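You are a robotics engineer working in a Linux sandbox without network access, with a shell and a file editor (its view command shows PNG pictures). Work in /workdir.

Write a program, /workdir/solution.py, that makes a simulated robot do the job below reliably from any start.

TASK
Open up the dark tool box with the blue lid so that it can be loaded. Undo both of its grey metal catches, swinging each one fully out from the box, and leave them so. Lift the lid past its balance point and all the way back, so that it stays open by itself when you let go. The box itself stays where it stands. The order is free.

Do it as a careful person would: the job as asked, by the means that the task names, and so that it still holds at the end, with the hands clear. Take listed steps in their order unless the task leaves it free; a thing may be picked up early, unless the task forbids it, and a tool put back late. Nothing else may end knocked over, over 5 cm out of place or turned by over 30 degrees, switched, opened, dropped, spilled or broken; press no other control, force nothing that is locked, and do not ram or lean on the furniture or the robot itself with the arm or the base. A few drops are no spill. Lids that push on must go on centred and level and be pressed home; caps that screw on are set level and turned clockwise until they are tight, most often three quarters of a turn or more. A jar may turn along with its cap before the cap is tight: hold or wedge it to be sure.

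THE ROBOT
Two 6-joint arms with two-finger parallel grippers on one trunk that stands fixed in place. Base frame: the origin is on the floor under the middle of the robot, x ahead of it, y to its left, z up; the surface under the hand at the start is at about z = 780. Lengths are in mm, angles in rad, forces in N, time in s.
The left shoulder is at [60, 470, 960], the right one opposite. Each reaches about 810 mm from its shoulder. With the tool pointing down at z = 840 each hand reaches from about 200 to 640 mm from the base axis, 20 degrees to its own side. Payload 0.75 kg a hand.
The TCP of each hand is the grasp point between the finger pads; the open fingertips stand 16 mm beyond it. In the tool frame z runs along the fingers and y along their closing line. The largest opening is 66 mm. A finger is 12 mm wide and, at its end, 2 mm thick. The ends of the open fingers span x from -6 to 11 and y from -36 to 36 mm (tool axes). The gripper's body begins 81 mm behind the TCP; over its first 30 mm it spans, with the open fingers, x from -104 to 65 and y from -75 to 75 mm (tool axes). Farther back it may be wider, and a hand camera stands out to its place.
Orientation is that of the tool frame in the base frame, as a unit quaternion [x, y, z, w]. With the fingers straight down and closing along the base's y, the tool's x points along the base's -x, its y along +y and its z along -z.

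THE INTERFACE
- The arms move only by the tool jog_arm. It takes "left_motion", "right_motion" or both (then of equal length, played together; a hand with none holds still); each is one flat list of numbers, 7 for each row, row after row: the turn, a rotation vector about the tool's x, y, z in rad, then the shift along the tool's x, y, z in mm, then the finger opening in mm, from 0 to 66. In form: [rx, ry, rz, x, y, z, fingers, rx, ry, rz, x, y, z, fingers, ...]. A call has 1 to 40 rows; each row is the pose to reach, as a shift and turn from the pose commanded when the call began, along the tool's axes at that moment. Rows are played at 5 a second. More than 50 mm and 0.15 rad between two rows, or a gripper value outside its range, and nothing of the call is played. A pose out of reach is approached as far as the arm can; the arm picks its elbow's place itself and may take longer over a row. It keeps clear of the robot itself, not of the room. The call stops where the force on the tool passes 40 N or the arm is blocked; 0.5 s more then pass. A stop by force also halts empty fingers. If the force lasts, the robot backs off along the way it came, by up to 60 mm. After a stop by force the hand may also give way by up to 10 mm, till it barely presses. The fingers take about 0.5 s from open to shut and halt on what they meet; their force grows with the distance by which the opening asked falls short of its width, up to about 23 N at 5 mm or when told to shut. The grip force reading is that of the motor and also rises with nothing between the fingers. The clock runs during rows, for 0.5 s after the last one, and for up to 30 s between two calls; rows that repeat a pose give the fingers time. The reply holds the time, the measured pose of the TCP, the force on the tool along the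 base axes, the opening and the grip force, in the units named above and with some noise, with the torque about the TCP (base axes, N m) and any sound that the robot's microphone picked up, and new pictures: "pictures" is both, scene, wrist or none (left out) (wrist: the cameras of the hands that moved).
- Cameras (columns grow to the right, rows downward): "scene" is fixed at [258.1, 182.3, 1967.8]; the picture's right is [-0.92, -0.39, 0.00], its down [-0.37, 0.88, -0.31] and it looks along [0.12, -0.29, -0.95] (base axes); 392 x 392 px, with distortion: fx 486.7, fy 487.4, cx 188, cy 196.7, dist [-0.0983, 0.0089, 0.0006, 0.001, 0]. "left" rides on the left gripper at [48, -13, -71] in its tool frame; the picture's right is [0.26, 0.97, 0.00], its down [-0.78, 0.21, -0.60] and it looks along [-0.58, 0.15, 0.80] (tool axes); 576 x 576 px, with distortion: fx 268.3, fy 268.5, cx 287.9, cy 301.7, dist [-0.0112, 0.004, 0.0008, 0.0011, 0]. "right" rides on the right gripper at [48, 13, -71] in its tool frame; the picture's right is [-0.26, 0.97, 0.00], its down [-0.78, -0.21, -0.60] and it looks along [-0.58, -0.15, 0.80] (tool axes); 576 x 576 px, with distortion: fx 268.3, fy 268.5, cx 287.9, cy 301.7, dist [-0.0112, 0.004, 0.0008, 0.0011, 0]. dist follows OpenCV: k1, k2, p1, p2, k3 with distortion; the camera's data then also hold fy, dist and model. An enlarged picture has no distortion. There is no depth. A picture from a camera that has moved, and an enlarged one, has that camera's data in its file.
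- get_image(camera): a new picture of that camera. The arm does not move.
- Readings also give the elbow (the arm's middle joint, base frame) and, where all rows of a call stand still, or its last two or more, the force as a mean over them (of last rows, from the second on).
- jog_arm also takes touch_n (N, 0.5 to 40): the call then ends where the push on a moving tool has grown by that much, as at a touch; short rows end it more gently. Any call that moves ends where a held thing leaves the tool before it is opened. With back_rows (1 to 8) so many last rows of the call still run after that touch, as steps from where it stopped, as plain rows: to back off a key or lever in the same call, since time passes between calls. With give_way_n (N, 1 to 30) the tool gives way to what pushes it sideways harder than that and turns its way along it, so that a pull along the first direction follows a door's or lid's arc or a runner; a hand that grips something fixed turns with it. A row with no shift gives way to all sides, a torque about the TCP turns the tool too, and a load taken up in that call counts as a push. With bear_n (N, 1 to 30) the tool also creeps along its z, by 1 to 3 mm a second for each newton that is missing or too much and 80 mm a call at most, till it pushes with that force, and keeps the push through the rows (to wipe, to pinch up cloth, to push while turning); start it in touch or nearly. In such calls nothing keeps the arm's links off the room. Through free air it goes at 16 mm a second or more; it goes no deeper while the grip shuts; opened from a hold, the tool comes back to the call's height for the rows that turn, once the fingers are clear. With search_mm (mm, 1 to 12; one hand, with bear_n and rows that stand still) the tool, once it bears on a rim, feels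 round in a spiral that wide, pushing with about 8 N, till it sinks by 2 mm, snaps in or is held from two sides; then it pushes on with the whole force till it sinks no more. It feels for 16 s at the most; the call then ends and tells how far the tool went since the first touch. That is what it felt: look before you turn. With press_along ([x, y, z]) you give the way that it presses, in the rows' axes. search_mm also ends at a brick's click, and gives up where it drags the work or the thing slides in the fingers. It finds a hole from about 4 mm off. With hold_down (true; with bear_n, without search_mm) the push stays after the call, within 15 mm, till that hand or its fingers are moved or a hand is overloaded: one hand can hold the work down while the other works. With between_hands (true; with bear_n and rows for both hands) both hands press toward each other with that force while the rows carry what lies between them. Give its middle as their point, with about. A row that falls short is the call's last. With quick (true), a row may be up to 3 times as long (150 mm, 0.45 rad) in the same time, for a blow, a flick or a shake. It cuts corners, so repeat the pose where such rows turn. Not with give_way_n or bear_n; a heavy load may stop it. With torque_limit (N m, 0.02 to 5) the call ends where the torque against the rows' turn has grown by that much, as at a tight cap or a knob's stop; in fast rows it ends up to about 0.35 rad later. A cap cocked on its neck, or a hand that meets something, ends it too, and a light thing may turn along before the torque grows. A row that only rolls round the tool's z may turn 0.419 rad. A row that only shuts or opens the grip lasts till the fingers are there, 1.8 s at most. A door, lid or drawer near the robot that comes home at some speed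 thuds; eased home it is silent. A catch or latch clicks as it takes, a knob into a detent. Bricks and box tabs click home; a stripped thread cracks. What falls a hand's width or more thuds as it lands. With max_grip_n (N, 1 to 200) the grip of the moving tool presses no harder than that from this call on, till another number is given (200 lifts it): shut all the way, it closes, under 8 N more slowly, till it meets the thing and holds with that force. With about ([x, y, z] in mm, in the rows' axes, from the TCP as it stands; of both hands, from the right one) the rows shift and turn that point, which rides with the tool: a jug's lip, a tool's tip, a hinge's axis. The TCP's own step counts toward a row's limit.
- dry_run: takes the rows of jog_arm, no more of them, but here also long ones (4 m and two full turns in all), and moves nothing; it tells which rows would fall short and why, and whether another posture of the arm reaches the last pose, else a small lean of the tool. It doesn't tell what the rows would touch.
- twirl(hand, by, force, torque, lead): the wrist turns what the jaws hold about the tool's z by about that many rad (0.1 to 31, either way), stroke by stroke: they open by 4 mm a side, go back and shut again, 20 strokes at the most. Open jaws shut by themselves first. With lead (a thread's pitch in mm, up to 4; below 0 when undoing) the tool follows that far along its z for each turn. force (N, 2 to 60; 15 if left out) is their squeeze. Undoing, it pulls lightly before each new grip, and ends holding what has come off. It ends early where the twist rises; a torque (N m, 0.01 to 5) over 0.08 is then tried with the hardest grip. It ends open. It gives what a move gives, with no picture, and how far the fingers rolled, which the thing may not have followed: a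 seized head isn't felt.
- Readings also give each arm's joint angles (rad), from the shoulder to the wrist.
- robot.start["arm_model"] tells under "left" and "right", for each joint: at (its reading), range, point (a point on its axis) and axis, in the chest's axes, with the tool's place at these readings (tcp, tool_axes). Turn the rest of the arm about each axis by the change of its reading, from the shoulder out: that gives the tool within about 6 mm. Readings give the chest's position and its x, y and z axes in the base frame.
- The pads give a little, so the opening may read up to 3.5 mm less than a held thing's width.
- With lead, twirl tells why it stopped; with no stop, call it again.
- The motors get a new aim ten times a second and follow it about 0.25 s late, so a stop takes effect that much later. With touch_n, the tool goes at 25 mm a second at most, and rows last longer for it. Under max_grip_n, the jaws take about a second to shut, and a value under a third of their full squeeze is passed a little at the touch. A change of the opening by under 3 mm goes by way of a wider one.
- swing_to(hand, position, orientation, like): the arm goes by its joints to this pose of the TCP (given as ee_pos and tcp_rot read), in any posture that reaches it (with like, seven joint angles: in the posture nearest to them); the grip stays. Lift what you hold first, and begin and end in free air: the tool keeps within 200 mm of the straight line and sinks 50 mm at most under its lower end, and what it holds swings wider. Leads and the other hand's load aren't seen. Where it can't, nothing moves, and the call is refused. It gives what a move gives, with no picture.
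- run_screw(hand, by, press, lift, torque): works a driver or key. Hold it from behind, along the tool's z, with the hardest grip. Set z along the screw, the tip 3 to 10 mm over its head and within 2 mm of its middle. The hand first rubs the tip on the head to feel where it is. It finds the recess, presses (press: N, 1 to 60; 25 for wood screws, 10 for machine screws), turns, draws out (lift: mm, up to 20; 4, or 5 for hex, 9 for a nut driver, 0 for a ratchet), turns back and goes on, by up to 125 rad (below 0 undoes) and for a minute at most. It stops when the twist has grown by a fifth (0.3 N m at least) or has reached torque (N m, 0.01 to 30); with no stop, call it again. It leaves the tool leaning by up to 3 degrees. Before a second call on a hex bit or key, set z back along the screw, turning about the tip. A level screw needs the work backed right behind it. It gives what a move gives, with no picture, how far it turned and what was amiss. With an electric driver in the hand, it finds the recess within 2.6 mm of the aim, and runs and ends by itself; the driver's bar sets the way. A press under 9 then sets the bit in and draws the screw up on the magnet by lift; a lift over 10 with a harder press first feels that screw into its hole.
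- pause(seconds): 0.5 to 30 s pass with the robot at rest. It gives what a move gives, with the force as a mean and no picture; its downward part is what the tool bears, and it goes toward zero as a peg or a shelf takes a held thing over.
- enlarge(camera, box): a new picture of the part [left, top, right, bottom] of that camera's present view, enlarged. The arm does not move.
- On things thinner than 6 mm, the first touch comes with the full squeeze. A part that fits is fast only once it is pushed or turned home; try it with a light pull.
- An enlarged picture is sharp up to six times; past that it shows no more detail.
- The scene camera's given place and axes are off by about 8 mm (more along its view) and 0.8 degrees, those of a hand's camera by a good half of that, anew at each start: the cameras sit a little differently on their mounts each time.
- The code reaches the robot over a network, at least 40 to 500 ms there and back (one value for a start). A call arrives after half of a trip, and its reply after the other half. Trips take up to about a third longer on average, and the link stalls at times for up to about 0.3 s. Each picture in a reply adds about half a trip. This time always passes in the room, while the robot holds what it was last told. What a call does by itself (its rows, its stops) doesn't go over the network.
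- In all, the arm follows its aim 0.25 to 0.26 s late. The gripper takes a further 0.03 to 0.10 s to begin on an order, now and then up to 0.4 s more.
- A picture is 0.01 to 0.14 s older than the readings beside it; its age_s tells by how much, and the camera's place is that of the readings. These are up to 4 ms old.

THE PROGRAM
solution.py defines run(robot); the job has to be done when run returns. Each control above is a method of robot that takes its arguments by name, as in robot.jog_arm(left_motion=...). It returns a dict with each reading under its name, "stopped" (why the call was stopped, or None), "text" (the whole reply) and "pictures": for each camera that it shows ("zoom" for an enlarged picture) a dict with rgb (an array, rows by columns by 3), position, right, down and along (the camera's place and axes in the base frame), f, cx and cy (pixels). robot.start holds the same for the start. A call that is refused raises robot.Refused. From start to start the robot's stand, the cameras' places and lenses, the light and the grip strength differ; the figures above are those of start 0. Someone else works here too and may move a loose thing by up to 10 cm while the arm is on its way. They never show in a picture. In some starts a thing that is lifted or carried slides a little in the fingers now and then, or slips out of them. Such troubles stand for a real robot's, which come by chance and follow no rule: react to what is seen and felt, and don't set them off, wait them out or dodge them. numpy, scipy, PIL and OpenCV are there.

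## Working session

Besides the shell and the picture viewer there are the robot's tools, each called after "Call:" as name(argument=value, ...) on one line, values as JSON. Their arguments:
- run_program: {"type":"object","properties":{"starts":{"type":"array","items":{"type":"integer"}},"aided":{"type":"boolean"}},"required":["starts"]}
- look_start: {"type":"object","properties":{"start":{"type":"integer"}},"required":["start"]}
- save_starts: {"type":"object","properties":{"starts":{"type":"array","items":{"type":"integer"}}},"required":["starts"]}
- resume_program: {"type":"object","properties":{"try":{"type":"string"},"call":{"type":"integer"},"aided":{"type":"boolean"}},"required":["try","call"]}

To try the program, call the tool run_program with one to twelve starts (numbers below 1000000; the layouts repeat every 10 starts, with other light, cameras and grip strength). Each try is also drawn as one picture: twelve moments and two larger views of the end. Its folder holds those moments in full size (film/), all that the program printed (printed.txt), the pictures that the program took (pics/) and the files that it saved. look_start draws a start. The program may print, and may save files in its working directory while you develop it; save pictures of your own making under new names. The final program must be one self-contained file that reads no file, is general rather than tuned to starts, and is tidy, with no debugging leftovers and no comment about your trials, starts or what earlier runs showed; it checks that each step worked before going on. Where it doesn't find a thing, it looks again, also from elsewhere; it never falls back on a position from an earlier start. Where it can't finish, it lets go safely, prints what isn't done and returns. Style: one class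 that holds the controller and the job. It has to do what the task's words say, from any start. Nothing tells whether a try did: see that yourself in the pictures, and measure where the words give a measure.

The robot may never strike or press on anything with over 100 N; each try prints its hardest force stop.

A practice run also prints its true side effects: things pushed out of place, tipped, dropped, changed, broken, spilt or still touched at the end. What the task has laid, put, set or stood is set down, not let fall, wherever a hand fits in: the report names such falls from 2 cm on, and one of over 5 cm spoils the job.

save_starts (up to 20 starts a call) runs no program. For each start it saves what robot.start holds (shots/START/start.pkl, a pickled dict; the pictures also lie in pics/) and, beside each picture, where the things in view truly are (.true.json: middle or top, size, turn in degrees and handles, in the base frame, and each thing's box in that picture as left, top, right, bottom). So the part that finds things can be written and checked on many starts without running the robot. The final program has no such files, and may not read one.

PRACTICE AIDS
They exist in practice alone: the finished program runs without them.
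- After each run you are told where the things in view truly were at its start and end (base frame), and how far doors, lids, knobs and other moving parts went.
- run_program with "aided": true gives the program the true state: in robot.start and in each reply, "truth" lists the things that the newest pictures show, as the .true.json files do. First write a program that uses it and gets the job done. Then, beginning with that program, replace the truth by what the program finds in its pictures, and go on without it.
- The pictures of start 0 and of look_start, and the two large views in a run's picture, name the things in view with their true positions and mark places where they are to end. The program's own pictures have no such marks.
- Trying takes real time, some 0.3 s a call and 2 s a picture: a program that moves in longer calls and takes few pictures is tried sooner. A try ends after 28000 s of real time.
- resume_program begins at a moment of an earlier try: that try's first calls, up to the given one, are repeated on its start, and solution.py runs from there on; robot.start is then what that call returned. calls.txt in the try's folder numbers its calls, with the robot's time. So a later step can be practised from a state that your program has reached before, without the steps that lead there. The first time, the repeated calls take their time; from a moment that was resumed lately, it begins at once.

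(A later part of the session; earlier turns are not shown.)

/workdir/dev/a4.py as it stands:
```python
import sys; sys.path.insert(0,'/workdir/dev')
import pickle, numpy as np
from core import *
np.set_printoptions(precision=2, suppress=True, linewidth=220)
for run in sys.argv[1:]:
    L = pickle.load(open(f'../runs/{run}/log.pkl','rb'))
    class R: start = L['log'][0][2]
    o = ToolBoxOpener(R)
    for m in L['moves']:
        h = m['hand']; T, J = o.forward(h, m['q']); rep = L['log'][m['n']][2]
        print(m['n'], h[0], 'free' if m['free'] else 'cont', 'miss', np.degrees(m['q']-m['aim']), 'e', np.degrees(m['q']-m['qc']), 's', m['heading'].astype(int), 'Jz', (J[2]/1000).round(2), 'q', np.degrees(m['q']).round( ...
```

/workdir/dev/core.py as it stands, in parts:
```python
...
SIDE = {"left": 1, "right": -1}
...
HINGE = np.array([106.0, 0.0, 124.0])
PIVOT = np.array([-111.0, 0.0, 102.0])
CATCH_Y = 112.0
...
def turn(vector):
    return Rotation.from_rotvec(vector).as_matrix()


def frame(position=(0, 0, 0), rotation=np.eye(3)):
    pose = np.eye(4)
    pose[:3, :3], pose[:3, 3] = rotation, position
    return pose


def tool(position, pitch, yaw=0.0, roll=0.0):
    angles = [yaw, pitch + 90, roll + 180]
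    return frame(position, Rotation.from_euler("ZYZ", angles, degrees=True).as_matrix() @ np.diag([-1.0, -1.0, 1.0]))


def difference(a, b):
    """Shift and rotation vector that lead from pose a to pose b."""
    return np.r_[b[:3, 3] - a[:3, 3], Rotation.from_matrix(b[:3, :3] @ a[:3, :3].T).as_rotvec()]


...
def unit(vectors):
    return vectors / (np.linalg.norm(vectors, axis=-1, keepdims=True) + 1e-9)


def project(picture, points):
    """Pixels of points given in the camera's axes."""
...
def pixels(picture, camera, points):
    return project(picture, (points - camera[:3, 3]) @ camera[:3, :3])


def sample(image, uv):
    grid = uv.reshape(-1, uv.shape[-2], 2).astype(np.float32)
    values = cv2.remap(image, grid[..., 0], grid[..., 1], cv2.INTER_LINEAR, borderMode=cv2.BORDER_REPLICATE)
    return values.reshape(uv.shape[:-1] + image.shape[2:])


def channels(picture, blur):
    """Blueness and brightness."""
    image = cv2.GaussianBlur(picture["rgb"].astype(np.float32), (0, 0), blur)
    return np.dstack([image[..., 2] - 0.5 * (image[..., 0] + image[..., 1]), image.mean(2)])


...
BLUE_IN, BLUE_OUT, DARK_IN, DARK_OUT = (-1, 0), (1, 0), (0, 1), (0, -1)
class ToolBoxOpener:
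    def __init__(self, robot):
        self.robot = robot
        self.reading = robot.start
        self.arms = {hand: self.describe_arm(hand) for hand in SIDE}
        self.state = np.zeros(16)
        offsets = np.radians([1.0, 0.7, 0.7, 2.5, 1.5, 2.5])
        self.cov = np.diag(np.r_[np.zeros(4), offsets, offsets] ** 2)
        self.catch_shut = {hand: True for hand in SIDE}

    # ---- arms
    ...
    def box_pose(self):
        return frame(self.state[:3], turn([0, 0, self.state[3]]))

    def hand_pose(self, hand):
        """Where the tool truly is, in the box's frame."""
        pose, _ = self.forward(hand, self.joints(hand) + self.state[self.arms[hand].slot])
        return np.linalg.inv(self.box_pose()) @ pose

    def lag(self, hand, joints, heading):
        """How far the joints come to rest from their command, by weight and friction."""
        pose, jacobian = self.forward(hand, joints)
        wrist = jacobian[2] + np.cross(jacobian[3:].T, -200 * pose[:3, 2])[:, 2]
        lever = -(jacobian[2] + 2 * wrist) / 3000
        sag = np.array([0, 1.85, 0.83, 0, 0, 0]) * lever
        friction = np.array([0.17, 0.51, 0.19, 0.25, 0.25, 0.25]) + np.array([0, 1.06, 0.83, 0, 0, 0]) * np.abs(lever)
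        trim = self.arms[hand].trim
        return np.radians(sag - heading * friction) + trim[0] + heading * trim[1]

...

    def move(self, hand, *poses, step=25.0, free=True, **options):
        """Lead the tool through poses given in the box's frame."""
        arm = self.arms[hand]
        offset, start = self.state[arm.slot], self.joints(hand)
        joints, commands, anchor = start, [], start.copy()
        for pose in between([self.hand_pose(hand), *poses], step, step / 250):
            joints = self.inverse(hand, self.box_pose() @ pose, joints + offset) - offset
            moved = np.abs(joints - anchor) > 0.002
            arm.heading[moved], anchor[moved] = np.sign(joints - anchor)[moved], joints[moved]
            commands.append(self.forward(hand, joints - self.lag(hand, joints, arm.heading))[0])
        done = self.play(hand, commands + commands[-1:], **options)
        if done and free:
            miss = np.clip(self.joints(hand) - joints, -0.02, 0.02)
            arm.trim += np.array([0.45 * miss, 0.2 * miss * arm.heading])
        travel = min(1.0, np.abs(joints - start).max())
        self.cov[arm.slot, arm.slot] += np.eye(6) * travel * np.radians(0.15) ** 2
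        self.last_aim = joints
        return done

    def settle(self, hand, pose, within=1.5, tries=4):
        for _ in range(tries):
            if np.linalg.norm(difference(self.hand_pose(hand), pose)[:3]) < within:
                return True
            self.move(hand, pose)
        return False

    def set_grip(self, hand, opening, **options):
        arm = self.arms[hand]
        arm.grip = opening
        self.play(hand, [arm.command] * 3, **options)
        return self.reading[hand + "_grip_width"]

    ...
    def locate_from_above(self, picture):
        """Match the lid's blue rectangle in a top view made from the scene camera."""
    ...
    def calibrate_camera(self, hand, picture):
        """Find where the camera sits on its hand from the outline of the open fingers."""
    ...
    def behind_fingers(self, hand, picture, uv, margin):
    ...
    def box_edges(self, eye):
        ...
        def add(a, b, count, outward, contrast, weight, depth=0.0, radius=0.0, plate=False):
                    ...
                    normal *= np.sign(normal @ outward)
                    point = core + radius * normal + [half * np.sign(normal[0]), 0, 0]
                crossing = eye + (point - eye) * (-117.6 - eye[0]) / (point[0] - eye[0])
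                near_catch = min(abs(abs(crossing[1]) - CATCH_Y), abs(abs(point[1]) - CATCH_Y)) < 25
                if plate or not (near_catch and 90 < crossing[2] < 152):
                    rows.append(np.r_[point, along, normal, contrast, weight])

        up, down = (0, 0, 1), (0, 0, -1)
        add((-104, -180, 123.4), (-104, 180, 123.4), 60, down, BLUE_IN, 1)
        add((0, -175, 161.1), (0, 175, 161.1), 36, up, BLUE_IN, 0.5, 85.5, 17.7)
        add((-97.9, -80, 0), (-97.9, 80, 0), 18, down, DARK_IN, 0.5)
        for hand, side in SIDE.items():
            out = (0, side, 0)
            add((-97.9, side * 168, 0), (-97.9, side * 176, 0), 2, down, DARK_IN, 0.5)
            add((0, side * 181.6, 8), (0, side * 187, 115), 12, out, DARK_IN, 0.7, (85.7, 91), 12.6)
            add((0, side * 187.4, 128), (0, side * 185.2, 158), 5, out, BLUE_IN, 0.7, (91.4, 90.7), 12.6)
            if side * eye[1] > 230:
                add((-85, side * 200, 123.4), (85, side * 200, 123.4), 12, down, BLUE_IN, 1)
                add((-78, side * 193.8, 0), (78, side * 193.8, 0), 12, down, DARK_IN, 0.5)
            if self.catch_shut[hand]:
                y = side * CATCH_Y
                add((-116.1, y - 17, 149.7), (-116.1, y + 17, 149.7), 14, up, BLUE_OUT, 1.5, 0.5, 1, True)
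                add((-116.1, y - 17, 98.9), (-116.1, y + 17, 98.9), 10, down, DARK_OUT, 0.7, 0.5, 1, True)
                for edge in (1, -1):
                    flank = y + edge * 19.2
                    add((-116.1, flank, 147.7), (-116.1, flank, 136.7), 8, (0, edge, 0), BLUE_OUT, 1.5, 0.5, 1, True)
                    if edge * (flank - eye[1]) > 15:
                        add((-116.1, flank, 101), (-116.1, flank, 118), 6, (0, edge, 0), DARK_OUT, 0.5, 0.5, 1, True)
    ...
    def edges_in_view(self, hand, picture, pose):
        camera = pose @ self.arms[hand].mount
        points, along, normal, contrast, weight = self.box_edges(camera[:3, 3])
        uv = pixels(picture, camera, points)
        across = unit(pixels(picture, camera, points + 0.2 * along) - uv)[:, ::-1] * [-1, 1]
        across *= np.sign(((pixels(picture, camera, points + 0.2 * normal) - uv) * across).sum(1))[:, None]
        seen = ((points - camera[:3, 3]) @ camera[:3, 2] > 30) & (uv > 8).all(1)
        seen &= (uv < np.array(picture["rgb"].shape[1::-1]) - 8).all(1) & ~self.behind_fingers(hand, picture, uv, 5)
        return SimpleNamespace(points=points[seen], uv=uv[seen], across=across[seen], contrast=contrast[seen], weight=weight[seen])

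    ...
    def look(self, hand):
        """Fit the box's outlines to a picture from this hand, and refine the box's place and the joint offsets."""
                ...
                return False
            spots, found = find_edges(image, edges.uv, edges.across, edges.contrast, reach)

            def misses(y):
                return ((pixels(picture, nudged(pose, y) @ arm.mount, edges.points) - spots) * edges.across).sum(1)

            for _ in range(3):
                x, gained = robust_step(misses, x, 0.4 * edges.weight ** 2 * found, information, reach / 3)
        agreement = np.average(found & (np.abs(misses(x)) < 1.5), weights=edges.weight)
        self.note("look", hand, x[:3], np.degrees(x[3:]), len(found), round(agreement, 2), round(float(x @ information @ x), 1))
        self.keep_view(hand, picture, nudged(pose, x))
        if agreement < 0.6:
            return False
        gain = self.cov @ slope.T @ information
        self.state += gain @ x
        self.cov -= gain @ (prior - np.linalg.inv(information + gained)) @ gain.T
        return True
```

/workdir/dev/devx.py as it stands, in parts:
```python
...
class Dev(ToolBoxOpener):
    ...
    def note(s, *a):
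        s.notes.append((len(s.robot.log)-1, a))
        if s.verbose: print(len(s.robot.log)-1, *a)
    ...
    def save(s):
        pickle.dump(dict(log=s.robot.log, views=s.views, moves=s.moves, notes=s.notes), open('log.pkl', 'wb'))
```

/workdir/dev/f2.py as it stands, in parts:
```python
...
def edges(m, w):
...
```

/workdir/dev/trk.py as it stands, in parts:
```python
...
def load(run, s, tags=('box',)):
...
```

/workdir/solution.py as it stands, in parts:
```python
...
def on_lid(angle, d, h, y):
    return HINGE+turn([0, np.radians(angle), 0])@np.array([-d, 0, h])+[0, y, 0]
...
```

```bash
cd /workdir/dev; python3 - <<'EOF'
s=open('core.py').read()
s=s.replace('''        self.catch_shut = {hand: True for hand in SIDE}
''','''        self.catch = {hand: 0.0 for hand in SIDE}
        self.lid = 0.0
''')
s=s.replace("if self.catch_shut[hand]:","if self.catch[hand] < 3:")
s=s.replace('''    def lag(self, hand, joints, heading):''','''    def lag(self, hand, joints, heading, load):''')
s=s.replace('''        sag = np.array([0, 1.85, 0.83, 0, 0, 0]) * lever
''','''        sag = np.array([0, 1.85, 0.83, 0, 0, 0]) * lever - load * np.array([0, 3.5, 0, 0, 0, 0]) * jacobian[2] / 1000
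''')
s=s.replace("def move(self, hand, *poses, step=25.0, free=True, **options):","def move(self, hand, *poses, step=25.0, free=True, load=0.0):")
s=s.replace("self.lag(hand, joints, arm.heading))","self.lag(hand, joints, arm.heading, load))").replace("commands + commands[-1:], **options)","commands + commands[-1:])")
s=s.replace('''        add((-104, -180, 123.4), (-104, 180, 123.4), 60, down, BLUE_IN, 1)
        add((0, -175, 161.1), (0, 175, 161.1), 36, up, BLUE_IN, 0.5, 85.5, 17.7)
''','''        shut = self.lid < 3
        if shut:
            add((-104, -180, 123.4), (-104, 180, 123.4), 60, down, BLUE_IN, 1)
            add((0, -175, 161.1), (0, 175, 161.1), 36, up, BLUE_IN, 0.5, 85.5, 17.7)
''')
s=s.replace('''            add((0, side * 187.4, 128), (0, side * 185.2, 158), 5, out, BLUE_IN, 0.7, (91.4, 90.7), 12.6)
            if side * eye[1] > 230:
                add((-85, side * 200, 123.4), (85, side * 200, 123.4), 12, down, BLUE_IN, 1)
''','''            if shut:
                add((0, side * 187.4, 128), (0, side * 185.2, 158), 5, out, BLUE_IN, 0.7, (91.4, 90.7), 12.6)
            elif side * eye[1] < 190:
                add((-85, side * 200, 123.4), (85, side * 200, 123.4), 12, out, DARK_IN, 0.7)
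            if side * eye[1] > 230:
                if shut:
                    add((-85, side * 200, 123.4), (85, side * 200, 123.4), 12, down, BLUE_IN, 1)
''')
s=s.replace("return SimpleNamespace(points=points[seen],","return SimpleNamespace(lengthwise=np.abs(along[seen, 1]) > 0.5, points=points[seen],")
s=s.replace('''        agreement = np.average(found & (np.abs(misses(x)) < 1.5), weights=edges.weight)
        self.note("look", hand, x[:3], np.degrees(x[3:]), len(found), round(agreement, 2), round(float(x @ information @ x), 1))
''','''        matched = found & (np.abs(misses(x)) < 1.5)
        groups = [edges.weight[group] @ matched[group] / (edges.weight[group].sum() + 1) for group in (edges.lengthwise, ~edges.lengthwise)]
        agreement = min(groups)
        self.note("look", hand, x[:3], np.degrees(x[3:]), len(found), (100 * np.array(groups)).astype(int), round(float(x @ information @ x), 1))
''').replace("if agreement < 0.6:","if agreement < 0.45:")
s=s.replace('''def difference(a, b):''','''def on_lid(angle, reach, height, y):
    """A point of the lid, given by its distance from the hinge and its height over the rim."""
    return HINGE + turn([0, np.radians(angle), 0]) @ [-reach, y, height]


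def on_catch(hand, angle, reach, y=0.0):
    """A point in the middle plane of a catch's plate, given by its distance from the pivot."""
    return PIVOT + turn([0, -np.radians(angle), 0]) @ [-5.1, SIDE[hand] * CATCH_Y + y, reach]


def difference(a, b):''')
s+='''
    def measure_catch(self, hand):
        """The angle at which the catch's plate best fits its hand's picture."""
        picture, camera = self.picture(hand), self.hand_pose(hand) @ self.arms[hand].mount
        image, angles, scores = channels(picture, 1.0), np.arange(-4, 101), []
        for angle in angles:
            rim = [(48.7, y, 1, 0) for y in np.linspace(-17, 17, 12)]
            rim += [(reach, edge * 20.2, 0, edge) for reach in np.linspace(24, 46, 8) for edge in (1, -1)]
            uv = pixels(picture, camera, np.array([on_catch(hand, angle, r, y) for r, y, _, _ in rim]))
            out = unit(pixels(picture, camera, np.array([on_catch(hand, angle, r + dr, y + dy) for r, y, dr, dy in rim])) - uv)
            inside, outside = sample(image, uv - 3 * out), sample(image, uv + 4 * out)
            contrast = np.maximum(outside[:, 0] - inside[:, 0], inside[:, 1] - outside[:, 1])
            scores.append(np.tanh(contrast / 30).mean())
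        scores = np.convolve(scores, np.hanning(7) / 3, "same")
        self.note("catch", hand, angles[scores.argmax()], round(scores.max(), 2))
        return float(np.clip(angles[scores.argmax()], 0, 90))

    def measure_lid(self, hand):
        """The angle at which the lid's silhouette best covers the blue in this hand's picture."""
        picture, camera = self.picture(hand), self.hand_pose(hand) @ self.arms[hand].mount
        image = channels(picture, 1.5)
        blue = image[..., 0] / (image[..., 1] + 20)
        vote = np.clip((blue - np.median(blue[image[..., 1] > 60]) - 0.13) / 0.06, -1, 1)
        grid = np.dstack(np.meshgrid(*map(np.arange, blue.shape[::-1])))
        vote[self.behind_fingers(hand, picture, grid, 4)] = 0
        shell = np.array([(x, y * share, z) for x, y, z in ((-210, 192, 0), (-202, 200, 0), (-209, 190, 40), (-204, 190, 50), (-192, 184, 55),
                          (-2, 192, 0), (-10, 200, 0), (-3, 190, 40), (-8, 190, 50), (-20, 184, 55)) for share in np.linspace(-1, 1, 21)])
        angles, scores = np.arange(0, 111), []
        for angle in angles:
            points = (HINGE + shell @ turn([0, np.radians(angle), 0]).T - camera[:3, 3]) @ camera[:3, :3]
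            points = points[points[:, 2] > 0.4 * np.linalg.norm(points, axis=1)]
            mask = np.zeros(blue.shape, np.uint8)
            if len(points) > 2:
                cv2.fillConvexPoly(mask, cv2.convexHull(project(picture, points).round().astype(np.int32)), 1)
            scores.append(vote[mask > 0].sum())
        self.note("lid", hand, angles[np.argmax(scores)], int(max(scores)), int(vote.clip(0).sum()))
        return float(angles[np.argmax(scores)])
'''
open('core.py','w').write(s)
EOF
cat > e8.py <<'EOF'

def tip(p, pitch, yaw=0):
    return tool(p, pitch, yaw)@frame((1, 0, -16))
def run(robot):
    d = Dev(robot); d.verbose = False
    def bump(): d.cov[:4, :4] += np.diag([3, 2, 0, .01])**2
    def tr(*a):
        t = d.robot.truth
        if t: d.note('TRUTH', [t[k]['now'] for k in sorted(t)], t['tool box lid']['pivot'], np.round(t['tool box lid']['axis'], 3)[0], 'est', d.box_pose()[:3] @ np.r_[HINGE, 1], round(-d.state[3], 3))
    try:
        for h in SIDE: d.calibrate_camera(h, robot.start['pictures'][h])
        d.locate_from_above(robot.start['pictures']['scene']); tr()
        for h in ('right', 'left'):
            sg = SIDE[h]
            d.reading = d.robot.swing_to(hand=h, position=list(d.reading[h+'_ee_pos']), orientation=list(d.reading[h+'_tcp_rot']), like=list(d.reading[h+'_joint angles']))
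            for p in (tool((-240, sg*140, 260), 65, -sg*20), tool((-190, sg*240, 200), 55, -sg*45), tool((-190, sg*112, 180), 50)):
                d.move(h, p); d.look(h)
            d.measure_catch(h)
            def grasp(a, r=41., back=0.):
                return tool(on_catch(h, a, r), 40-a*.25)@frame((-4, 0, -11-back))
            d.move(h, grasp(0, back=15)); d.look(h)
            d.move(h, grasp(0), step=5); d.settle(h, grasp(0), 2, 2)
            d.note('grip', d.set_grip(h, 0, max_grip_n=12), d.reading[h+'_grip_force'])
            d.move(h, *[grasp(a) for a in np.arange(6, 97, 6)], step=6, free=False)
            d.set_grip(h, 66); d.catch[h] = 90; bump()
            d.move(h, grasp(90, back=25), tool((-220, sg*112, 190), 55, -sg*10)); d.look(h); d.measure_catch(h); tr()
            if h == 'right': d.move(h, tool((-200, -220, 200), 20, 10))
        h = 'left'; y = 15
        d.move(h, tool((-190, 50, 170), 45, -20)); d.look(h)
        p = tip((-118, y, 114), 10, -18)
        d.arms[h].grip = 0
        d.move(h, p); d.settle(h, p, 2.5, 2)
        d.move(h, tip((-104, y, 115), 10, -18), step=4, free=False); d.picture(h); tr()
        d.move(h, *[tip(on_lid(a, 210, -2, y), 10, -18) for a in range(0, 23, 2)], step=8, free=False, load=.46); bump(); d.lid = 22
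        h = 'right'; y = -198
        def under(a, pitch, deep=30, below=0):
            return tool(on_lid(a, 210, 0, y)-[0, 0, below], pitch)@frame((1+.358*deep, 0, deep-16))
        d.measure_lid(h); tr()
        d.move(h, under(21, 8, 30, 18)@frame((0, 0, -70))); a0 = d.measure_lid(h); tr()
        d.arms[h].grip = 46
        d.move(h, under(a0, 8, 30, 18), step=10)
        d.move(h, under(a0, 7), under(30, 3), step=8, free=False, load=.4); d.measure_lid(h); tr()
        d.move('left', tip((-170, 60, 190), 10, -18)); d.arms['left'].grip = 66; d.move('left', tool((-240, 230, 270), 45, -30))
        d.move(h, *[under(a, 3-(a-30)*.46) for a in range(34, 59, 4)], step=8, free=False, load=.25); d.measure_lid(h); d.measure_lid('left'); d.look('left'); tr()
        d.note('grip', d.set_grip(h, 0, max_grip_n=10), d.reading[h+'_grip_force'])
        c = (d.hand_pose(h)@np.array([4, 0, 12, 1]))[:3]-HINGE
        def held(a):
            return tool(HINGE+turn([0, np.radians(a-58), 0])@c, -10+(a-58)*.35)@frame((-4, 0, -12))
        d.move(h, *[held(a) for a in np.linspace(58, 104.5, 24)[1:]], step=8, free=False); d.note('grip', d.reading[h+'_grip_width']); d.measure_lid('left'); tr()
        d.set_grip(h, 40); bump()
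        d.move(h, held(105)@frame((0, 0, -80))); d.arms[h].grip = 66
        d.move(h, tool((-200, -290, 280), 45, 35)); d.look(h); d.measure_lid(h); d.measure_lid('left'); d.look('left'); tr()
        for h, sg in SIDE.items():
            d.move(h, tool((-220, sg*112, 190), 55, -sg*10)); d.look(h); d.measure_catch(h); tr()
            d.move(h, tool((-240, sg*250, 280), 55, -sg*30))
    finally:
        d.save()
EOF
cat core.py devx.py e8.py > ../solution.py
cat > notes.py <<'EOF'
import sys, pickle, numpy as np, glob
np.set_printoptions(precision=1, suppress=True, linewidth=220)
kinds = sys.argv[2].split(',') if len(sys.argv) > 2 else None
for f in sorted(glob.glob(f'/workdir/runs/{sys.argv[1]}*/log.pkl')):
    print('==', f.split('/')[-2])
    for n, a in pickle.load(open(f, 'rb'))['notes']:
        if not kinds or a[0] in kinds: print(n, *a)
EOF
```

```text
(no output)
```

Call:
run_program(starts=[0,2], aided=true)

```text
start 0: the program ran to its end; ended at 133 s after 72 calls; force stops 0; side effects: none; picture: runs/010_start0/film.png
truly, at the start (base frame, mm): left tool box catch middle [416.0, 12.0, 901.0], turned to 0.0 degrees (shut 0.0, open 90.0); right tool box catch middle [416.0, -212.0, 901.0], turned to 0.0 degrees (shut 0.0, open 90.0); tool box lid middle [528.0, -100.0, 947.0], turned to -0.0 degrees (shut 0.0, open 105.0); socket switch middle [274.0, 695.0, 834.0], turned to 10.0 degrees (shut -10.0, open 10.0); fine grinding disc middle [498.0, 470.0, 789.0], turned 120.0 degrees; grinder plug middle [275.0, 780.0, 842.0], turned 90.0 degrees; small bolt middle [481.0, 299.0, 784.0], turned 170.0 degrees
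truly, at the end (base frame, mm): left tool box catch middle [420.0, -10.0, 879.0], turned to 90.0 degrees (shut 0.0, open 90.0); right tool box catch middle [454.0, -232.0, 879.0], turned to 90.0 degrees (shut 0.0, open 90.0); tool box lid middle [563.0, -101.0, 947.0], turned to -0.0 degrees (shut 0.0, open 105.0); tool box middle [565.0, -101.0, 841.0], turned -81.0 degrees; steel bracket middle [743.0, -291.0, 793.0], turned 97.0 degrees; small bolt middle [481.0, 299.0, 784.0], turned 170.0 degrees; drilled steel bracket middle [915.0, 0.0, 793.0], turned 97.0 degrees; small bolt middle [514.0, 327.0, 784.0], turned 110.0 degrees
truly, parts that move: left tool box catch turns from 0 (shut) to 90 (open) degrees: 0 at the start, 0 to 90 on the way, 90 at the end; right tool box catch turns from 0 (shut) to 90 (open) degrees: 0 at the start, 0 to 90 on the way, 90 at the end; tool box lid turns from 0 (shut) to 105 (open) degrees: -0 at the start, -0 to 61.7 on the way, -0 at the end; socket switch turns from -10 (shut) to 10 (open) degrees: 10 at the start, 10 to 10 on the way, 10 at the end

start 2: the program ran to its end; ended at 127 s after 71 calls; force stops 0; side effects: none; picture: runs/010_start2/film.png
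truly, at the start (base frame, mm): left tool box catch middle [466.0, 62.0, 901.0], turned to 0.0 degrees (shut 0.0, open 90.0); right tool box catch middle [466.0, -162.0, 901.0], turned to 0.0 degrees (shut 0.0, open 90.0); tool box lid middle [578.0, -50.0, 947.0], turned to -0.0 degrees (shut 0.0, open 105.0); socket switch middle [324.0, 745.0, 834.0], turned to 10.0 degrees (shut -10.0, open 10.0); vice jaw middle [248.0, -760.0, 850.0], slid to -0.0 (shut 0.0, open 80.0)
truly, at the end (base frame, mm): left tool box catch middle [467.0, 41.0, 879.0], turned to 90.0 degrees (shut 0.0, open 90.0); right tool box catch middle [499.0, -181.0, 879.0], turned to 90.0 degrees (shut 0.0, open 90.0); tool box lid middle [609.0, -52.0, 947.0], turned to -0.0 degrees (shut 0.0, open 105.0); small bolt middle [531.0, 349.0, 784.0], turned 170.0 degrees; small bolt middle [564.0, 377.0, 784.0], turned 110.0 degrees; spigot tube middle [590.0, -435.0, 790.0], turned -173.0 degrees; tube offcut middle [560.0, -520.0, 792.0], turned 110.0 degrees; tool box middle [611.0, -52.0, 841.0], turned -82.0 degrees
truly, parts that move: left tool box catch turns from 0 (shut) to 90 (open) degrees: 0 at the start, 0 to 90 on the way, 90 at the end; right tool box catch turns from 0 (shut) to 90 (open) degrees: 0 at the start, 0 to 90 on the way, 90 at the end; tool box lid turns from 0 (shut) to 105 (open) degrees: -0 at the start, -0 to 61.3 on the way, -0 at the end; socket switch turns from -10 (shut) to 10 (open) degrees: 10 at the start, 10 to 10 on the way, 10 at the end; vice jaw slides from 0 (shut) to 80 (open) mm: -0 at the start, -0 to -0 on the way, -0 at the end
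```

```bash
cd /workdir; python3 dev/notes.py 010
```

```text
== 010_start0
0 mount left [ 6.7 -2.8 -8.3] [-0.3 -0.2  0. ] 1.0
0 mount right [-4.5  0.9  2.7] [-0.  -0.   0.1] 0.76
0 TRUTH [0.0, 0.0, -0.0] [636.0, -100.0, 904.0] 0.0 est [ 642.  -100.8  904. ] 0.026
2 move right [-240. -140.  260.] err [-0.6 -1.7 -1.7] [ 0.   0.1 -0.1] F [5.9, 8.8, 4.3] w 65.9  
3 look right [ 6.7  4.2 -1.4] [-2.4 -0.3 -1.2] 139 [90 97] 2.2
4 move right [-190. -240.  200.] err [ 0.9  1.2 -0.3] [-0.3  0.1  0.1] F [0.0, 1.1, 6.4] w 65.9  
5 look right [ 0.5  0.  -0.9] [-0.   0.2  0.2] 136 [80 70] 0.4
6 move right [-190. -112.  180.] err [-1.  -0.6 -1. ] [-0.3  0.2  0.1] F [-4.3, -10.2, -1.5] w 65.9  
7 look right [ 0.4 -0.2 -0.3] [-0.2 -0.  -0.1] 117 [90 84] 0.3
8 catch right -2 0.78
9 move right [-133.4 -112.   162.8] err [ 1.  -2.8 -1.2] [ 0.1  0.5 -0.3] F [-1.4, 0.5, 6.3] w 65.9  
10 look right [ 0.1 -0.3  0.3] [-0.1 -0.   0. ] 93 [87 65] 0.3
11 move right [-122.  -112.   153.1] err [ 0.1  0.5 -0.1] [-0.4  0.1 -0.3] F [-8.5, -7.0, 1.9] w 65.9  
12 grip 39.7 11.2
13 move right [-160.7 -112.    99.5] err [0.8 1.2 5.1] [ 0.5 -0.5  0.6] F [-1.7, -3.3, 12.2] w 40.0  
15 move right [-220. -112.  190.] err [-1.3  0.3 -2.6] [-0.1  0.2  0.2] F [-0.2, 0.8, -9.1] w 65.9  
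16 look right [-0.2 -0.3 -0.3] [-0.1 -0.  -0.2] 82 [64 80] 0.1
17 catch right 95 0.86
17 TRUTH [0.0, 90.0, -0.0] [636.0, -100.0, 904.0] 0.0 est [ 635.7 -107.2  904.2] 0.011
18 move right [-200. -220.  200.] err [1.3 0.9 4.1] [ 0.4 -0.6 -0. ] F [6.1, 10.2, -1.8] w 65.9  
20 move left [-240.  140.  260.] err [-0.3 -0.  -2.6] [0.3 0.2 0.4] F [-5.3, 15.9, -4.0] w 65.9  
21 look left [ 1.7  2.7 -1.7] [-1.8  3.5  4.1] 143 [97 92] 4.8
22 move left [-190.  240.  200.] err [-1.  -1.  -1.2] [ 0.1 -0.1  0.1] F [8.3, -14.8, 1.2] w 65.9  
23 look left [ 1.   0.3 -1.4] [-0.1  0.4  0. ] 135 [82 84] 1.4
24 move left [-190.  112.  180.] err [ 0.7 -0.3 -0.8] [ 0.5  0.4 -0.2] F [-4.8, 20.2, -3.2] w 65.9  
25 look left [-0.5 -0.5  0.6] [-0.1 -0.1  0. ] 122 [94 95] 0.3
26 catch left -2 0.74
27 move left [-133.4  112.   162.8] err [2.7 1.4 0.3] [-0.4  0.3  0.1] F [0.6, -4.7, 5.3] w 65.9  
28 look left [-0.  -0.2 -0.7] [ 0.  -0.  -0.1] 95 [62 58] 0.6
29 move left [-122.   112.   153.1] err [ 0.7  2.  -1.2] [0.3 0.1 0.1] F [-8.6, 17.4, 1.2] w 65.9  
30 move left [-122.   112.   153.1] err [-0.  -1.5  0.1] [ 0.  -0.1  0. ] F [-7.6, 20.5, -0.4] w 65.9  
31 grip 40.0 11.7
32 move left [-160.7  112.    99.5] err [-2.5 -1.5 -0.6] [ 0.   0.4 -0.2] F [-3.8, 4.6, 6.1] w 40.0  
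34 move left [-220.  112.  190.] err [-4.1  0.4 -4.8] [ 0.6  0.6 -0.5] F [-1.6, 2.3, -9.1] w 65.9  
35 look left [0.1 1.3 1.3] [-0.2 -0.1  0.1] 73 [77 90] 0.8
36 catch left 96 0.82
36 TRUTH [90.0, 90.0, -0.0] [636.0, -100.0, 904.0] 0.0 est [ 632.4 -103.2  903.8] -0.001
37 move left [-190.   50.  170.] err [1.7 1.1 2.1] [ 0.5 -0.6 -0.2] F [-6.5, 18.7, -0.5] w 65.9  
38 look left [-0.2  0.1 -1. ] [ 0.1 -0.  -0.1] 112 [84 86] 0.7
39 move left [-133.2   19.9  115.8] err [ 1.  -0.2 -1.7] [-0.4  0.3 -0.1] F [-5.7, 18.7, 5.6] w 12.7  
40 move left [-119.2   19.9  116.8] err [-2.6 -2.3 -0.6] [ 0.2  0.2 -0.5] F [-9.7, 21.7, 5.7] w 0.0  
41 TRUTH [90.0, 90.0, -0.0] [636.0, -100.0, 904.0] 0.0 est [ 632.5 -103.3  903.7] -0.002
42 move left [-104.6   19.9  202.6] err [-1.7 -1.5 -0.3] [-0.2  1.  -0. ] F [-3.0, 3.5, -11.6] w 0.0  
43 lid right 22 25713 26647
43 TRUTH [90.0, 90.0, 21.8] [637.0, -100.0, 904.0] 0.0 est [ 632.5 -103.3  903.7] -0.002
44 move right [-147.1 -198.   177.4] err [0.1 1.4 1.1] [0.5 0.  0.4] F [-5.9, -6.6, 5.8] w 65.9  
45 lid right 78 40479 41597
45 TRUTH [90.0, 90.0, 22.0] [637.0, -100.0, 904.0] 0.0 est [ 632.5 -103.3  903.7] -0.002
46 move right [  74.6 -198.   297.8] err [ 0.6 -0.2 -4.7] [-0.   0.6  0.1] F [-13.2, -4.2, -1.7] w 45.9  
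47 move right [ -62.5 -198.   216.5] err [-0.  -1.7  4.5] [ 0.8 -0.4 -0.1] F [3.1, -0.7, 6.6] w 45.9  heard: thud
48 lid right 0 21339 26744
48 TRUTH [90.0, 90.0, -0.0] [670.0, -85.0, 905.0] -0.15 est [ 632.5 -103.3  903.7] -0.002
49 move left [-185.2   64.9  191.8] err [ 0.3 -0.4 -0.1] [-0.3  0.1  0.2] F [5.3, -19.8, -5.8] w 0.0  
50 move left [-240.  230.  270.] err [-0.5  0.2  1.4] [-0.3 -0.1  0.1] F [4.1, -14.4, 1.4] w 65.9  
51 move right [  10.5 -198.   292.9] err [-0.3  2.1  3. ] [ 0.6 -0.3  0.7] F [-11.0, -5.0, 3.1] w 45.9  
52 lid right 0 0 0
53 lid left 5 8667 13391
54 look left [-2.3  0.1 -1.8] [ 0.2  0.1 -0.3] 67 [ 4 19] 1.3
54 TRUTH [90.0, 90.0, -0.0] [670.0, -85.0, 905.0] -0.15 est [ 632.5 -103.3  903.7] -0.002
55 grip 0.0 13.4
56 move right [ 161.4 -196.2  306.5] err [ 0.6  0.5 -0.6] [-0.2  0.1 -0.2] F [-16.0, -5.1, -0.9] w 0.0  
56 grip 0.0
57 lid left 5 8456 13344
57 TRUTH [90.0, 90.0, -0.0] [670.0, -85.0, 905.0] -0.15 est [ 632.5 -103.3  903.7] -0.002
59 move right [  83.5 -196.2  314.9] err [-0.2 -0.4 -5.6] [-0.1  0.2  0. ] F [15.9, 5.7, -1.5] w 40.0  
60 move right [-200. -290.  280.] err [162.7  52.5  18.7] [  6.4 -22.1 -19.2] F [11.8, 4.9, 0.0] w 65.9  right hand out of reach, approached as far as the arm can: row 6 (row 6: the arm can't take that pose from this posture; short by 19.0 mm and 0.035 rad)
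62 lid right 24 12988 20357
63 lid left 5 8599 13408
64 look left [ 0.6 -1.6  2.3] [-0.4 -0.2 -0.3] 69 [ 8 13] 1.3
64 TRUTH [90.0, 90.0, -0.0] [670.0, -85.0, 905.0] -0.15 est [ 632.5 -103.3  903.7] -0.002
65 move left [-220.  112.  190.] err [-1.3 -0.7 -1.6] [-0.1  0.7  0.2] F [-4.9, 19.2, -4.3] w 65.9  
66 look left [-0.3  0.2 -0.4] [ 0.  0. -0.] 45 [16 12] 0.0
67 catch left 62 0.25
67 TRUTH [90.0, 90.0, -0.0] [670.0, -85.0, 905.0] -0.15 est [ 632.5 -103.3  903.7] -0.002
68 move left [-240.  250.  280.] err [-0.7 -1.2  1.7] [-0.3 -0.3 -0.5] F [4.3, -13.0, 4.9] w 65.9  
69 move right [-220. -112.  190.] err [238.8  55.9  47.1] [  8.6 -18.3 -19.4] F [-11.8, -12.8, -2.3] w 65.9  
71 catch right 67 0.0
71 TRUTH [90.0, 90.0, -0.0] [670.0, -85.0, 905.0] -0.15 est [ 632.5 -103.3  903.7] -0.002
72 move right [-240. -250.  280.] err [413.7 158.5  66.7] [ 22.  -29.9 -52.2] F [-15.8, -11.0, -5.4] w 65.9  right hand out of reach, approached as far as the arm can: row 5 (row 5: the arm is stretched; short by 32.0 mm and 0.07 rad)
== 010_start2
0 mount left [  4.1  -1.8 -10.1] [-0.2  0.1 -0.4] 1.0
0 mount right [-8.  -4.4  8.9] [-0.   0.1  0.2] 1.0
0 TRUTH [0.0, 0.0, -0.0] [686.0, -50.0, 904.0] 0.0 est [674.  -48.8 904. ] 0.026
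2 move right [-240. -140.  260.] err [ 0.1 -0.2 -3.4] [-0.6  0.4 -0.2] F [-7.1, -11.3, -5.9] w 65.9  
3 look right [-17.4  12.5  -1.8] [0.5 1.5 0.3] 141 [86 97] 1.1
4 move right [-190. -240.  200.] err [-1.7  0.9  0.8] [-0.  -0.1 -0.1] F [1.5, 0.6, 8.1] w 65.9  
5 look right [-1.5 -4.3  0.9] [-0.3 -1.  -0.8] 142 [73 68] 2.2
6 move right [-190. -112.  180.] err [ 1.  -0.6 -3.8] [-0.2  0.2 -0.2] F [-6.8, -13.9, -1.8] w 65.9  
7 look right [-0.3 -3.  -1.1] [-0.5  0.3 -0.1] 113 [85 82] 2.3
8 catch right -1 0.76
9 move right [-133.4 -112.   162.8] err [ 0.4 -2.6 -2.5] [-0.2  0.5 -0.2] F [-9.2, -10.3, 1.0] w 65.9  
10 look right [ 0.  -1.4  1.4] [-0.1 -0.  -0. ] 89 [80 75] 3.8
11 move right [-122.  -112.   153.1] err [-0.1 -0.5 -0.5] [-0.2  0.1  0.1] F [-10.7, -10.9, 1.9] w 65.9  
12 grip 39.9 12.1
13 move right [-160.7 -112.    99.5] err [-0.8  1.2  5.3] [ 0.6 -0.6 -0.2] F [-4.9, -3.8, 11.4] w 39.9  
15 move right [-220. -112.  190.] err [-1.7 -0.5 -2.7] [-0.3  0.4 -0.1] F [-1.1, -1.4, -10.0] w 65.9  
16 look right [ 0.3 -0.6  0.8] [ 0.  -0.1  0.5] 82 [75 87] 0.6
17 catch right 96 0.83
17 TRUTH [0.0, 90.0, -0.0] [685.0, -51.0, 904.0] 0.0 est [684.9 -47.  903.5] 0.001
18 move right [-200. -220.  200.] err [0.5 1.2 1.9] [0.5 0.1 0. ] F [7.8, 10.1, -4.0] w 65.9  
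20 move left [-240.  140.  260.] err [-2.4 -0.7 -1.3] [0.1 0.5 0.1] F [-6.5, 12.7, -4.3] w 65.9  
21 look left [-1.1  2.8 -1. ] [-0.7  0.8  2.2] 136 [97 92] 0.7
22 move left [-190.  240.  200.] err [-0.4  2.6 -1.2] [-0.   0.4  0.1] F [11.0, -9.6, 1.3] w 65.9  
23 look left [ 1.2  0.6 -0.2] [-0.2 -0.   0.1] 131 [81 84] 0.4
24 move left [-190.  112.  180.] err [-1.1 -2.3 -1.4] [ 0.1  0.  -0. ] F [-6.0, 15.2, -1.1] w 65.9  
25 look left [-0.5 -0.2 -0.9] [ 0. -0. -0.] 120 [93 97] 0.3
26 catch left -2 0.77
27 move left [-133.4  112.   162.8] err [-3.4 -4.5 -1. ] [-0.   0.4 -0.4] F [-8.3, 12.8, 1.2] w 65.9  
28 look left [ 0.1 -0.   0.1] [ 0.1  0.  -0.1] 97 [80 97] 0.1
29 move left [-122.   112.   153.1] err [ 0.5  0.2 -0.1] [-0.3  0.  -0.3] F [-7.9, 11.1, 2.3] w 65.9  
30 grip 39.7 11.2
31 move left [-160.7  112.    99.5] err [0.  0.1 3.7] [-0.  -0.2 -0.2] F [-5.2, 6.7, 10.3] w 39.7  
33 move left [-220.  112.  190.] err [-1.2  0.3 -2.4] [ 0.3 -0.   0.4] F [-0.5, -0.4, -8.3] w 65.7  
34 look left [-0.1 -0.1 -0. ] [-0.   0.  -0.2] 71 [73 90] 0.1
35 catch left 94 0.84
35 TRUTH [90.0, 90.0, -0.0] [684.0, -50.0, 904.0] 0.0 est [686.5 -49.2 903.6] 0.002
36 move left [-190.   50.  170.] err [0.  1.9 0.6] [ 0.  -0.1  0.1] F [-5.7, 14.3, 0.0] w 65.7  
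37 look left [ 0.3 -0.4  0.7] [-0.  -0.2  0.1] 112 [88 86] 0.9
38 move left [-133.2   19.9  115.8] err [ 0.2 -1.3 -1.3] [-0.   0.3 -0.2] F [-4.4, 8.4, 5.4] w 0.0  
39 move left [-119.2   19.9  116.8] err [-1.  -0.8 -1.3] [ 0.2  0.4 -0.4] F [-12.1, 15.3, 5.9] w 0.0  
40 TRUTH [90.0, 90.0, -0.0] [684.0, -50.0, 904.0] 0.0 est [686.7 -49.5 903.9] 0.005
41 move left [-104.6   19.9  202.6] err [-1.8 -1.  -1.3] [-0.2  0.6 -0.1] F [-1.6, -0.4, -10.7] w 0.0  
42 lid right 21 24585 25874
42 TRUTH [90.0, 90.0, 21.0] [685.0, -50.0, 904.0] 0.0 est [686.7 -49.5 903.9] 0.005
43 move right [-147.1 -198.   177.4] err [-1.1  2.7  0.9] [ 0.  -0.2  0.3] F [-6.1, -9.7, 5.4] w 65.9  
44 lid right 77 39624 42006
44 TRUTH [90.0, 90.0, 21.3] [685.0, -50.0, 904.0] 0.0 est [686.7 -49.5 903.9] 0.005
45 move right [  71. -198.  297.] err [-0.1  0.2 -0.4] [-0.4  0.  -0.1] F [-18.2, -7.5, -1.7] w 46.2  
46 move right [ -62.5 -198.   216.5] err [-1.   0.2  5.5] [ 0.6 -0.4  0.2] F [5.3, 2.2, 5.5] w 46.2  heard: thud
47 lid right 1 16216 22421
47 TRUTH [90.0, 90.0, -0.0] [716.0, -37.0, 905.0] -0.14 est [686.7 -49.5 903.9] 0.005
48 move left [-185.2   64.9  191.8] err [ 0.1 -2.7 -0.6] [ 0.2  0.4 -0.3] F [6.5, -14.7, -5.9] w 0.0  
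49 move left [-240.  230.  270.] err [-1.   5.5 -3. ] [0.3 0.3 0.6] F [0.7, -1.8, -8.4] w 65.7  
50 move right [  10.5 -198.   292.9] err [-0.3 -3.   3.1] [ 0.2 -0.1  0.3] F [-12.8, -8.3, 1.7] w 46.2  
51 lid right 0 0 0
52 lid left 5 7874 12172
53 look left [-1.3 -1.  -0.5] [ 0.   0.1 -0.2] 65 [12  6] 0.5
53 TRUTH [90.0, 90.0, -0.0] [716.0, -37.0, 905.0] -0.14 est [686.7 -49.5 903.9] 0.005
54 grip 0.0 6.9
55 move right [ 161.4 -200.3  306.3] err [ 0.6 -1.1 -1.2] [0. 0. 0.] F [-21.9, -8.5, 0.2] w 0.0  
55 grip 0.0
56 lid left 5 8204 12644
56 TRUTH [90.0, 90.0, -0.0] [716.0, -37.0, 905.0] -0.14 est [686.7 -49.5 903.9] 0.005
58 move right [  83.5 -200.3  314.8] err [ 1.1 -0.5 -6.1] [-0.1  0.3  0.2] F [19.7, 9.6, -1.7] w 40.1  
59 move right [-200. -290.  280.] err [-0.8  0.2  3.6] [-0.1 -0.6  0.4] F [11.6, 5.8, 3.3] w 65.9  
60 look right [-1.9  1.4 -0.7] [0.  0.2 0.2] 60 [ 8 34] 0.4
61 lid right 8 11640 15682
62 lid left 5 8368 12800
63 look left [-1.8 -3.   0.8] [-0.2 -0.1 -0.7] 66 [16 35] 2.8
63 TRUTH [90.0, 90.0, -0.0] [716.0, -37.0, 905.0] -0.14 est [686.7 -49.5 903.9] 0.005
64 move left [-220.  112.  190.] err [ 1.5 -0.2  0.8] [-0.3  0.1  0.7] F [-5.9, 14.1, -2.1] w 65.7  
65 look left [-2.3  1.  -0.5] [ 0.1  0.1 -0.3] 43 [12 26] 0.5
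66 catch left 61 0.21
66 TRUTH [90.0, 90.0, -0.0] [716.0, -37.0, 905.0] -0.14 est [686.7 -49.5 903.9] 0.005
67 move left [-240.  250.  280.] err [-2.3 -0.3 -1.8] [ 0.6  0.3 -0.3] F [7.0, -10.4, 2.6] w 65.7  
68 move right [-220. -112.  190.] err [-3.2 -0.6 -0.4] [-0.1  0.1  0.1] F [-6.2, -13.3, -3.4] w 65.9  
69 look right [-3.  -1.3 -2.1] [-0.3  0.3 -0.2] 40 [20  5] 0.7
70 catch right 27 0.22
70 TRUTH [90.0, 90.0, -0.0] [716.0, -37.0, 905.0] -0.14 est [686.7 -49.5 903.9] 0.005
71 move right [-240. -250.  280.] err [ 0.9 -0.2  6.6] [ 0.7 -0.9  0. ] F [6.2, 6.0, -2.5] w 65.9  
```

```bash
cd /workdir; python3 dev/show.py 010_start0 4 450 5 17 28 36 38 43 45 48; cd dev; python3 a4.py 010_start0 | cut -c1-230
```

```text
2 r free miss [-0.14 -0.24  0.51  0.09 -0.22 -0.01] e [-0.31  1.09  0.32  0.34  0.03 -0.26] s [ 1 -1  1 -1 -1  1] Jz [ 0.   -0.33 -0.37 -0.05 -0.06 -0.  ] q [ 54 -18 117 -16  62  41]
4 r free miss [ 0.4   0.35 -0.28 -0.52 -0.1   0.56] e [ 0.53 -0.03 -0.14 -0.75  0.01  0.8 ] s [-1  1  1  1 -1 -1] Jz [ 0.   -0.31 -0.38  0.06 -0.08 -0.  ] q [ 14 -26 138  28  39 -47]
6 r free miss [ 0.08 -0.02  0.15  0.12  0.09 -0.2 ] e [-0.08 -0.11  0.87  0.3  -0.24 -0.32] s [ 1  1 -1 -1  1  1] Jz [ 0.   -0.36 -0.33 -0.09 -0.01 -0.  ] q [ 60  -5 125 -46  47  89]
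9 r free miss [-0.52 -0.08  0.11  0.57 -0.31 -0.46] e [-0.11 -0.16  0.11  0.83 -0.25 -0.7 ] s [-1  1  1 -1 -1  1] Jz [ 0.   -0.4  -0.33 -0.09  0.03 -0.  ] q [ 54   3 125 -67  40 105]
11 r free miss [ 0.17  0.28 -0.47  0.68  0.62 -0.59] e [ 0.24  0.16  0.34  1.31  0.48 -1.14] s [-1  1 -1 -1 -1  1] Jz [ 0.   -0.41 -0.32 -0.09  0.04 -0.  ] q [ 53   6 123 -69  39 107]
13 r cont miss [-0.16 -0.79  0.24 -0.8  -0.01  0.12] e [-0.36 -0.77  0.19  0.27 -0.2  -0.81] s [ 1  1  1 -1  1  1] Jz [ 0.   -0.36 -0.19 -0.07  0.18 -0.  ] q [  66   22  136 -105   65  159]
15 r free miss [ 0.11  0.16  0.3   0.05 -0.34  0.04] e [ 0.3   1.51  0.86 -0.17 -0.54  0.34] s [-1 -1 -1  1  1 -1] Jz [ 0.   -0.35 -0.35 -0.07 -0.04 -0.  ] q [ 61 -11 127 -36  45  73]
18 r free miss [-0.1  -0.28 -0.35 -0.21  0.11 -0.04] e [ 0.16  0.85 -0.32  0.88 -0.31 -0.96] s [-1 -1  1 -1  1  1] Jz [ 0.   -0.27 -0.35 -0.1   0.12 -0.  ] q [  55  -26  159 -106   43  133]
20 l free miss [ 0.06  0.31 -0.04 -0.03  0.22  0.43] e [-0.11  0.16  0.68  0.22  0.47  0.18] s [ 1  1 -1 -1 -1  1] Jz [-0.   -0.49 -0.35 -0.06 -0.05  0.  ] q [ 69  15  78 -20  71  53]
22 l free miss [ 0.38  0.14  0.09 -0.84 -0.12  1.07] e [ 0.57  1.77 -0.11 -1.09  0.27  1.43] s [-1 -1  1  1 -1 -1] Jz [-0.   -0.44 -0.39 -0.02 -0.11  0.  ] q [ 53  -3 116 -11  31   9]
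24 l free miss [-0.17  0.31 -0.56  0.52  0.33 -0.94] e [-0.2   0.44  0.13  0.55  0.11 -0.64] s [ 1  1 -1 -1  1  1] Jz [-0.   -0.53 -0.33 -0.12 -0.01  0.  ] q [ 73  29  77 -44  66  82]
27 l free miss [-0.45 -0.21  0.13  0.35 -0.49 -0.16] e [-0.06  0.13 -0.15  0.71 -0.09 -0.48] s [-1  1  1 -1 -1  1] Jz [-0.   -0.56 -0.34 -0.13  0.01  0.  ] q [ 69  33  78 -58  59  90]
29 l free miss [-0.13 -0.01  0.24 -0.02  0.08 -0.05] e [-0.03  0.19  0.59  0.57  0.15 -0.47] s [-1  1 -1 -1 -1  1] Jz [-0.   -0.56 -0.34 -0.13  0.01  0.  ] q [ 68  35  77 -58  58  90]
30 l free miss [ 0.1   0.27 -0.45 -0.03  0.19 -0.05] e [-0.19  0.47  0.06  0.55  0.32 -0.51] s [ 1  1 -1 -1 -1  1] Jz [-0.   -0.56 -0.34 -0.13  0.01  0.  ] q [ 68  35  76 -58  58  90]
32 l cont miss [ 0.27 -0.06 -0.05  0.38 -0.21 -0.27] e [ 0.04  0.29 -0.3   0.94 -0.28 -0.76] s [ 1  1  1 -1  1  1] Jz [-0.   -0.53 -0.28 -0.14  0.12  0.  ] q [ 77  44  88 -89  68 125]
34 l free miss [ 0.29  0.13  0.49  0.48 -0.07 -0.38] e [ 0.32  2.29  0.72 -0.11 -0.14  0.37] s [-1 -1 -1  1  1 -1] Jz [-0.   -0.51 -0.34 -0.1  -0.02  0.  ] q [ 74  23  83 -38  61  72]
37 l free miss [-0.05 -0.1  -0.06 -0.45  0.33 -0.46] e [0.17 0.31 0.5  0.22 0.57 0.04] s [-1  1 -1 -1 -1 -1] Jz [-0.   -0.59 -0.37 -0.11 -0.03  0.  ] q [ 74  32  75 -49  51  72]
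39 l free miss [-0.16  0.1   0.03 -0.15 -0.39  0.63] e [ 0.03  0.47  0.49  0.23 -0.42 -0.07] s [-1  1 -1 -1  1  1] Jz [-0.   -0.63 -0.36 -0.13  0.12  0.  ] q [  74   51   75 -105   55  123]
40 l cont miss [ 0.24  0.02 -0.1   0.18 -0.33 -0.37] e [ 0.32  0.45  0.39  0.47  0.02 -0.01] s [-1  1 -1 -1 -1 -1] Jz [-0.   -0.64 -0.37 -0.13  0.12  0.  ] q [  73   52   73 -106   54  121]
42 l cont miss [ 0.15 -0.07 -0.41  1.39 -0.35 -0.76] e [ 0.23  3.47  0.12  0.96  0.   -0.4 ] s [-1 -1 -1  1 -1 -1] Jz [-0.   -0.65 -0.4  -0.14  0.08  0.  ] q [ 72  43  70 -97  51 108]
44 r free miss [-0.1  -0.32  0.02 -0.5  -0.38  0.4 ] e [ 0.09 -0.37  0.48  0.45 -0.72 -0.54] s [-1  1 -1 -1  1  1] Jz [ 0.   -0.32 -0.25 -0.07  0.18 -0.  ] q [  54    3  151 -119   66  158]
46 r free miss [-0.12  0.34  0.1  -0.02 -0.29  0.16] e [ 0.    0.23  0.83 -0.39 -0.19  0.58] s [-1  1 -1  1 -1 -1] Jz [ 0.   -0.56 -0.44 -0.07  0.13 -0.  ] q [  26   11  106 -122   29  132]
47 r cont miss [-0.22 -0.74  0.08 -0.05 -0.18  0.44] e [-0.47 -0.15 -0.09 -0.43 -0.85 -0.21] s [1 1 1 1 1 1] Jz [ 0.   -0.42 -0.33 -0.08  0.18 -0.  ] q [  39    5  138 -132   59  156]
49 l free miss [ 0.    0.15 -0.3   0.25  0.08  0.07] e [-0.21  2.44 -0.44  0.53 -0.2  -0.22] s [ 1 -1  1 -1  1  1] Jz [-0.   -0.56 -0.35 -0.14  0.12  0.  ] q [  79   33   92 -102   59  121]
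50 l free miss [ 0.09 -0.23  0.06 -0.16 -0.01  0.27] e [ 0.18  1.68 -0.27 -0.53 -0.24  0.65] s [-1 -1  1  1  1 -1] Jz [-0.   -0.41 -0.4  -0.09 -0.07  0.  ] q [ 70 -11 115 -42  44  56]
51 r cont miss [ 0.01 -0.28 -0.1  -0.64 -0.27  0.83] e [ 0.06  0.22  0.61 -0.02 -0.35  0.18] s [-1  1 -1 -1 -1  1] Jz [ 0.   -0.5  -0.39 -0.07  0.18 -0.  ] q [  31    9  124 -143   58  156]
56 r cont miss [ 0.13  0.22 -0.28  0.71  0.25 -0.81] e [ 0.17  0.39  0.55  0.33  0.17 -0.28] s [-1  1 -1  1 -1 -1] Jz [ 0.   -0.65 -0.47 -0.07  0.1  -0.  ] q [  21   25   84 -117   23  123]
59 r free miss [-0.06  0.32  0.54 -0.98  0.25  1.07] e [-0.3   2.05  0.37 -0.36 -0.41  0.43] s [ 1 -1  1 -1  1  1] Jz [ 0.   -0.57 -0.45 -0.08  0.12 -0.  ] q [  25   12  104 -121   29  130]
60 r free miss [  20.87   26.08   -9.49 -115.67  -46.22  131.06] e [  20.9    27.25   -9.31 -116.29  -46.72  131.85] s [-1 -1  1  1  1 -1] Jz [ 0.   -0.45 -0.46 -0.01 -0.03 -0.  ] q [ 19 -14 126 -81   3  81]
65 l free miss [-0.04  0.19 -0.23  0.75  0.09 -0.14] e [-0.22  0.54  0.23  0.27 -0.15 -0.32] s [ 1  1 -1  1  1  1] Jz [-0.   -0.52 -0.34 -0.1  -0.03  0.  ] q [ 74  23  82 -37  61  73]
68 l free miss [ 0.16 -0.19  0.03 -0.09 -0.34 -0.21] e [ 0.3   1.61 -0.32 -0.08  0.05  0.3 ] s [-1 -1  1  1 -1 -1] Jz [-0.   -0.39 -0.4  -0.07 -0.08  0.  ] q [ 66 -12 110 -27  53  40]
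69 r free miss [-15.96  32.45 -42.61 -17.09  -0.63  14.19] e [-15.96  32.82 -42.02 -18.46  -1.87  14.53] s [ 1  1 -1  1  1  1] Jz [ 0.   -0.57 -0.4  -0.11 -0.05 -0.  ] q [ 44  21  85 -53  44  87]
72 r free miss [   9.33   93.73 -113.    -51.68    4.96   76.22] e [   9.82   95.91 -113.85  -53.8     3.3    78.04] s [-1 -1  1  1  1 -1] Jz [ 0.   -0.69 -0.42 -0.12 -0.13 -0.  ] q [ 34  51  19 -46  59  70]
```

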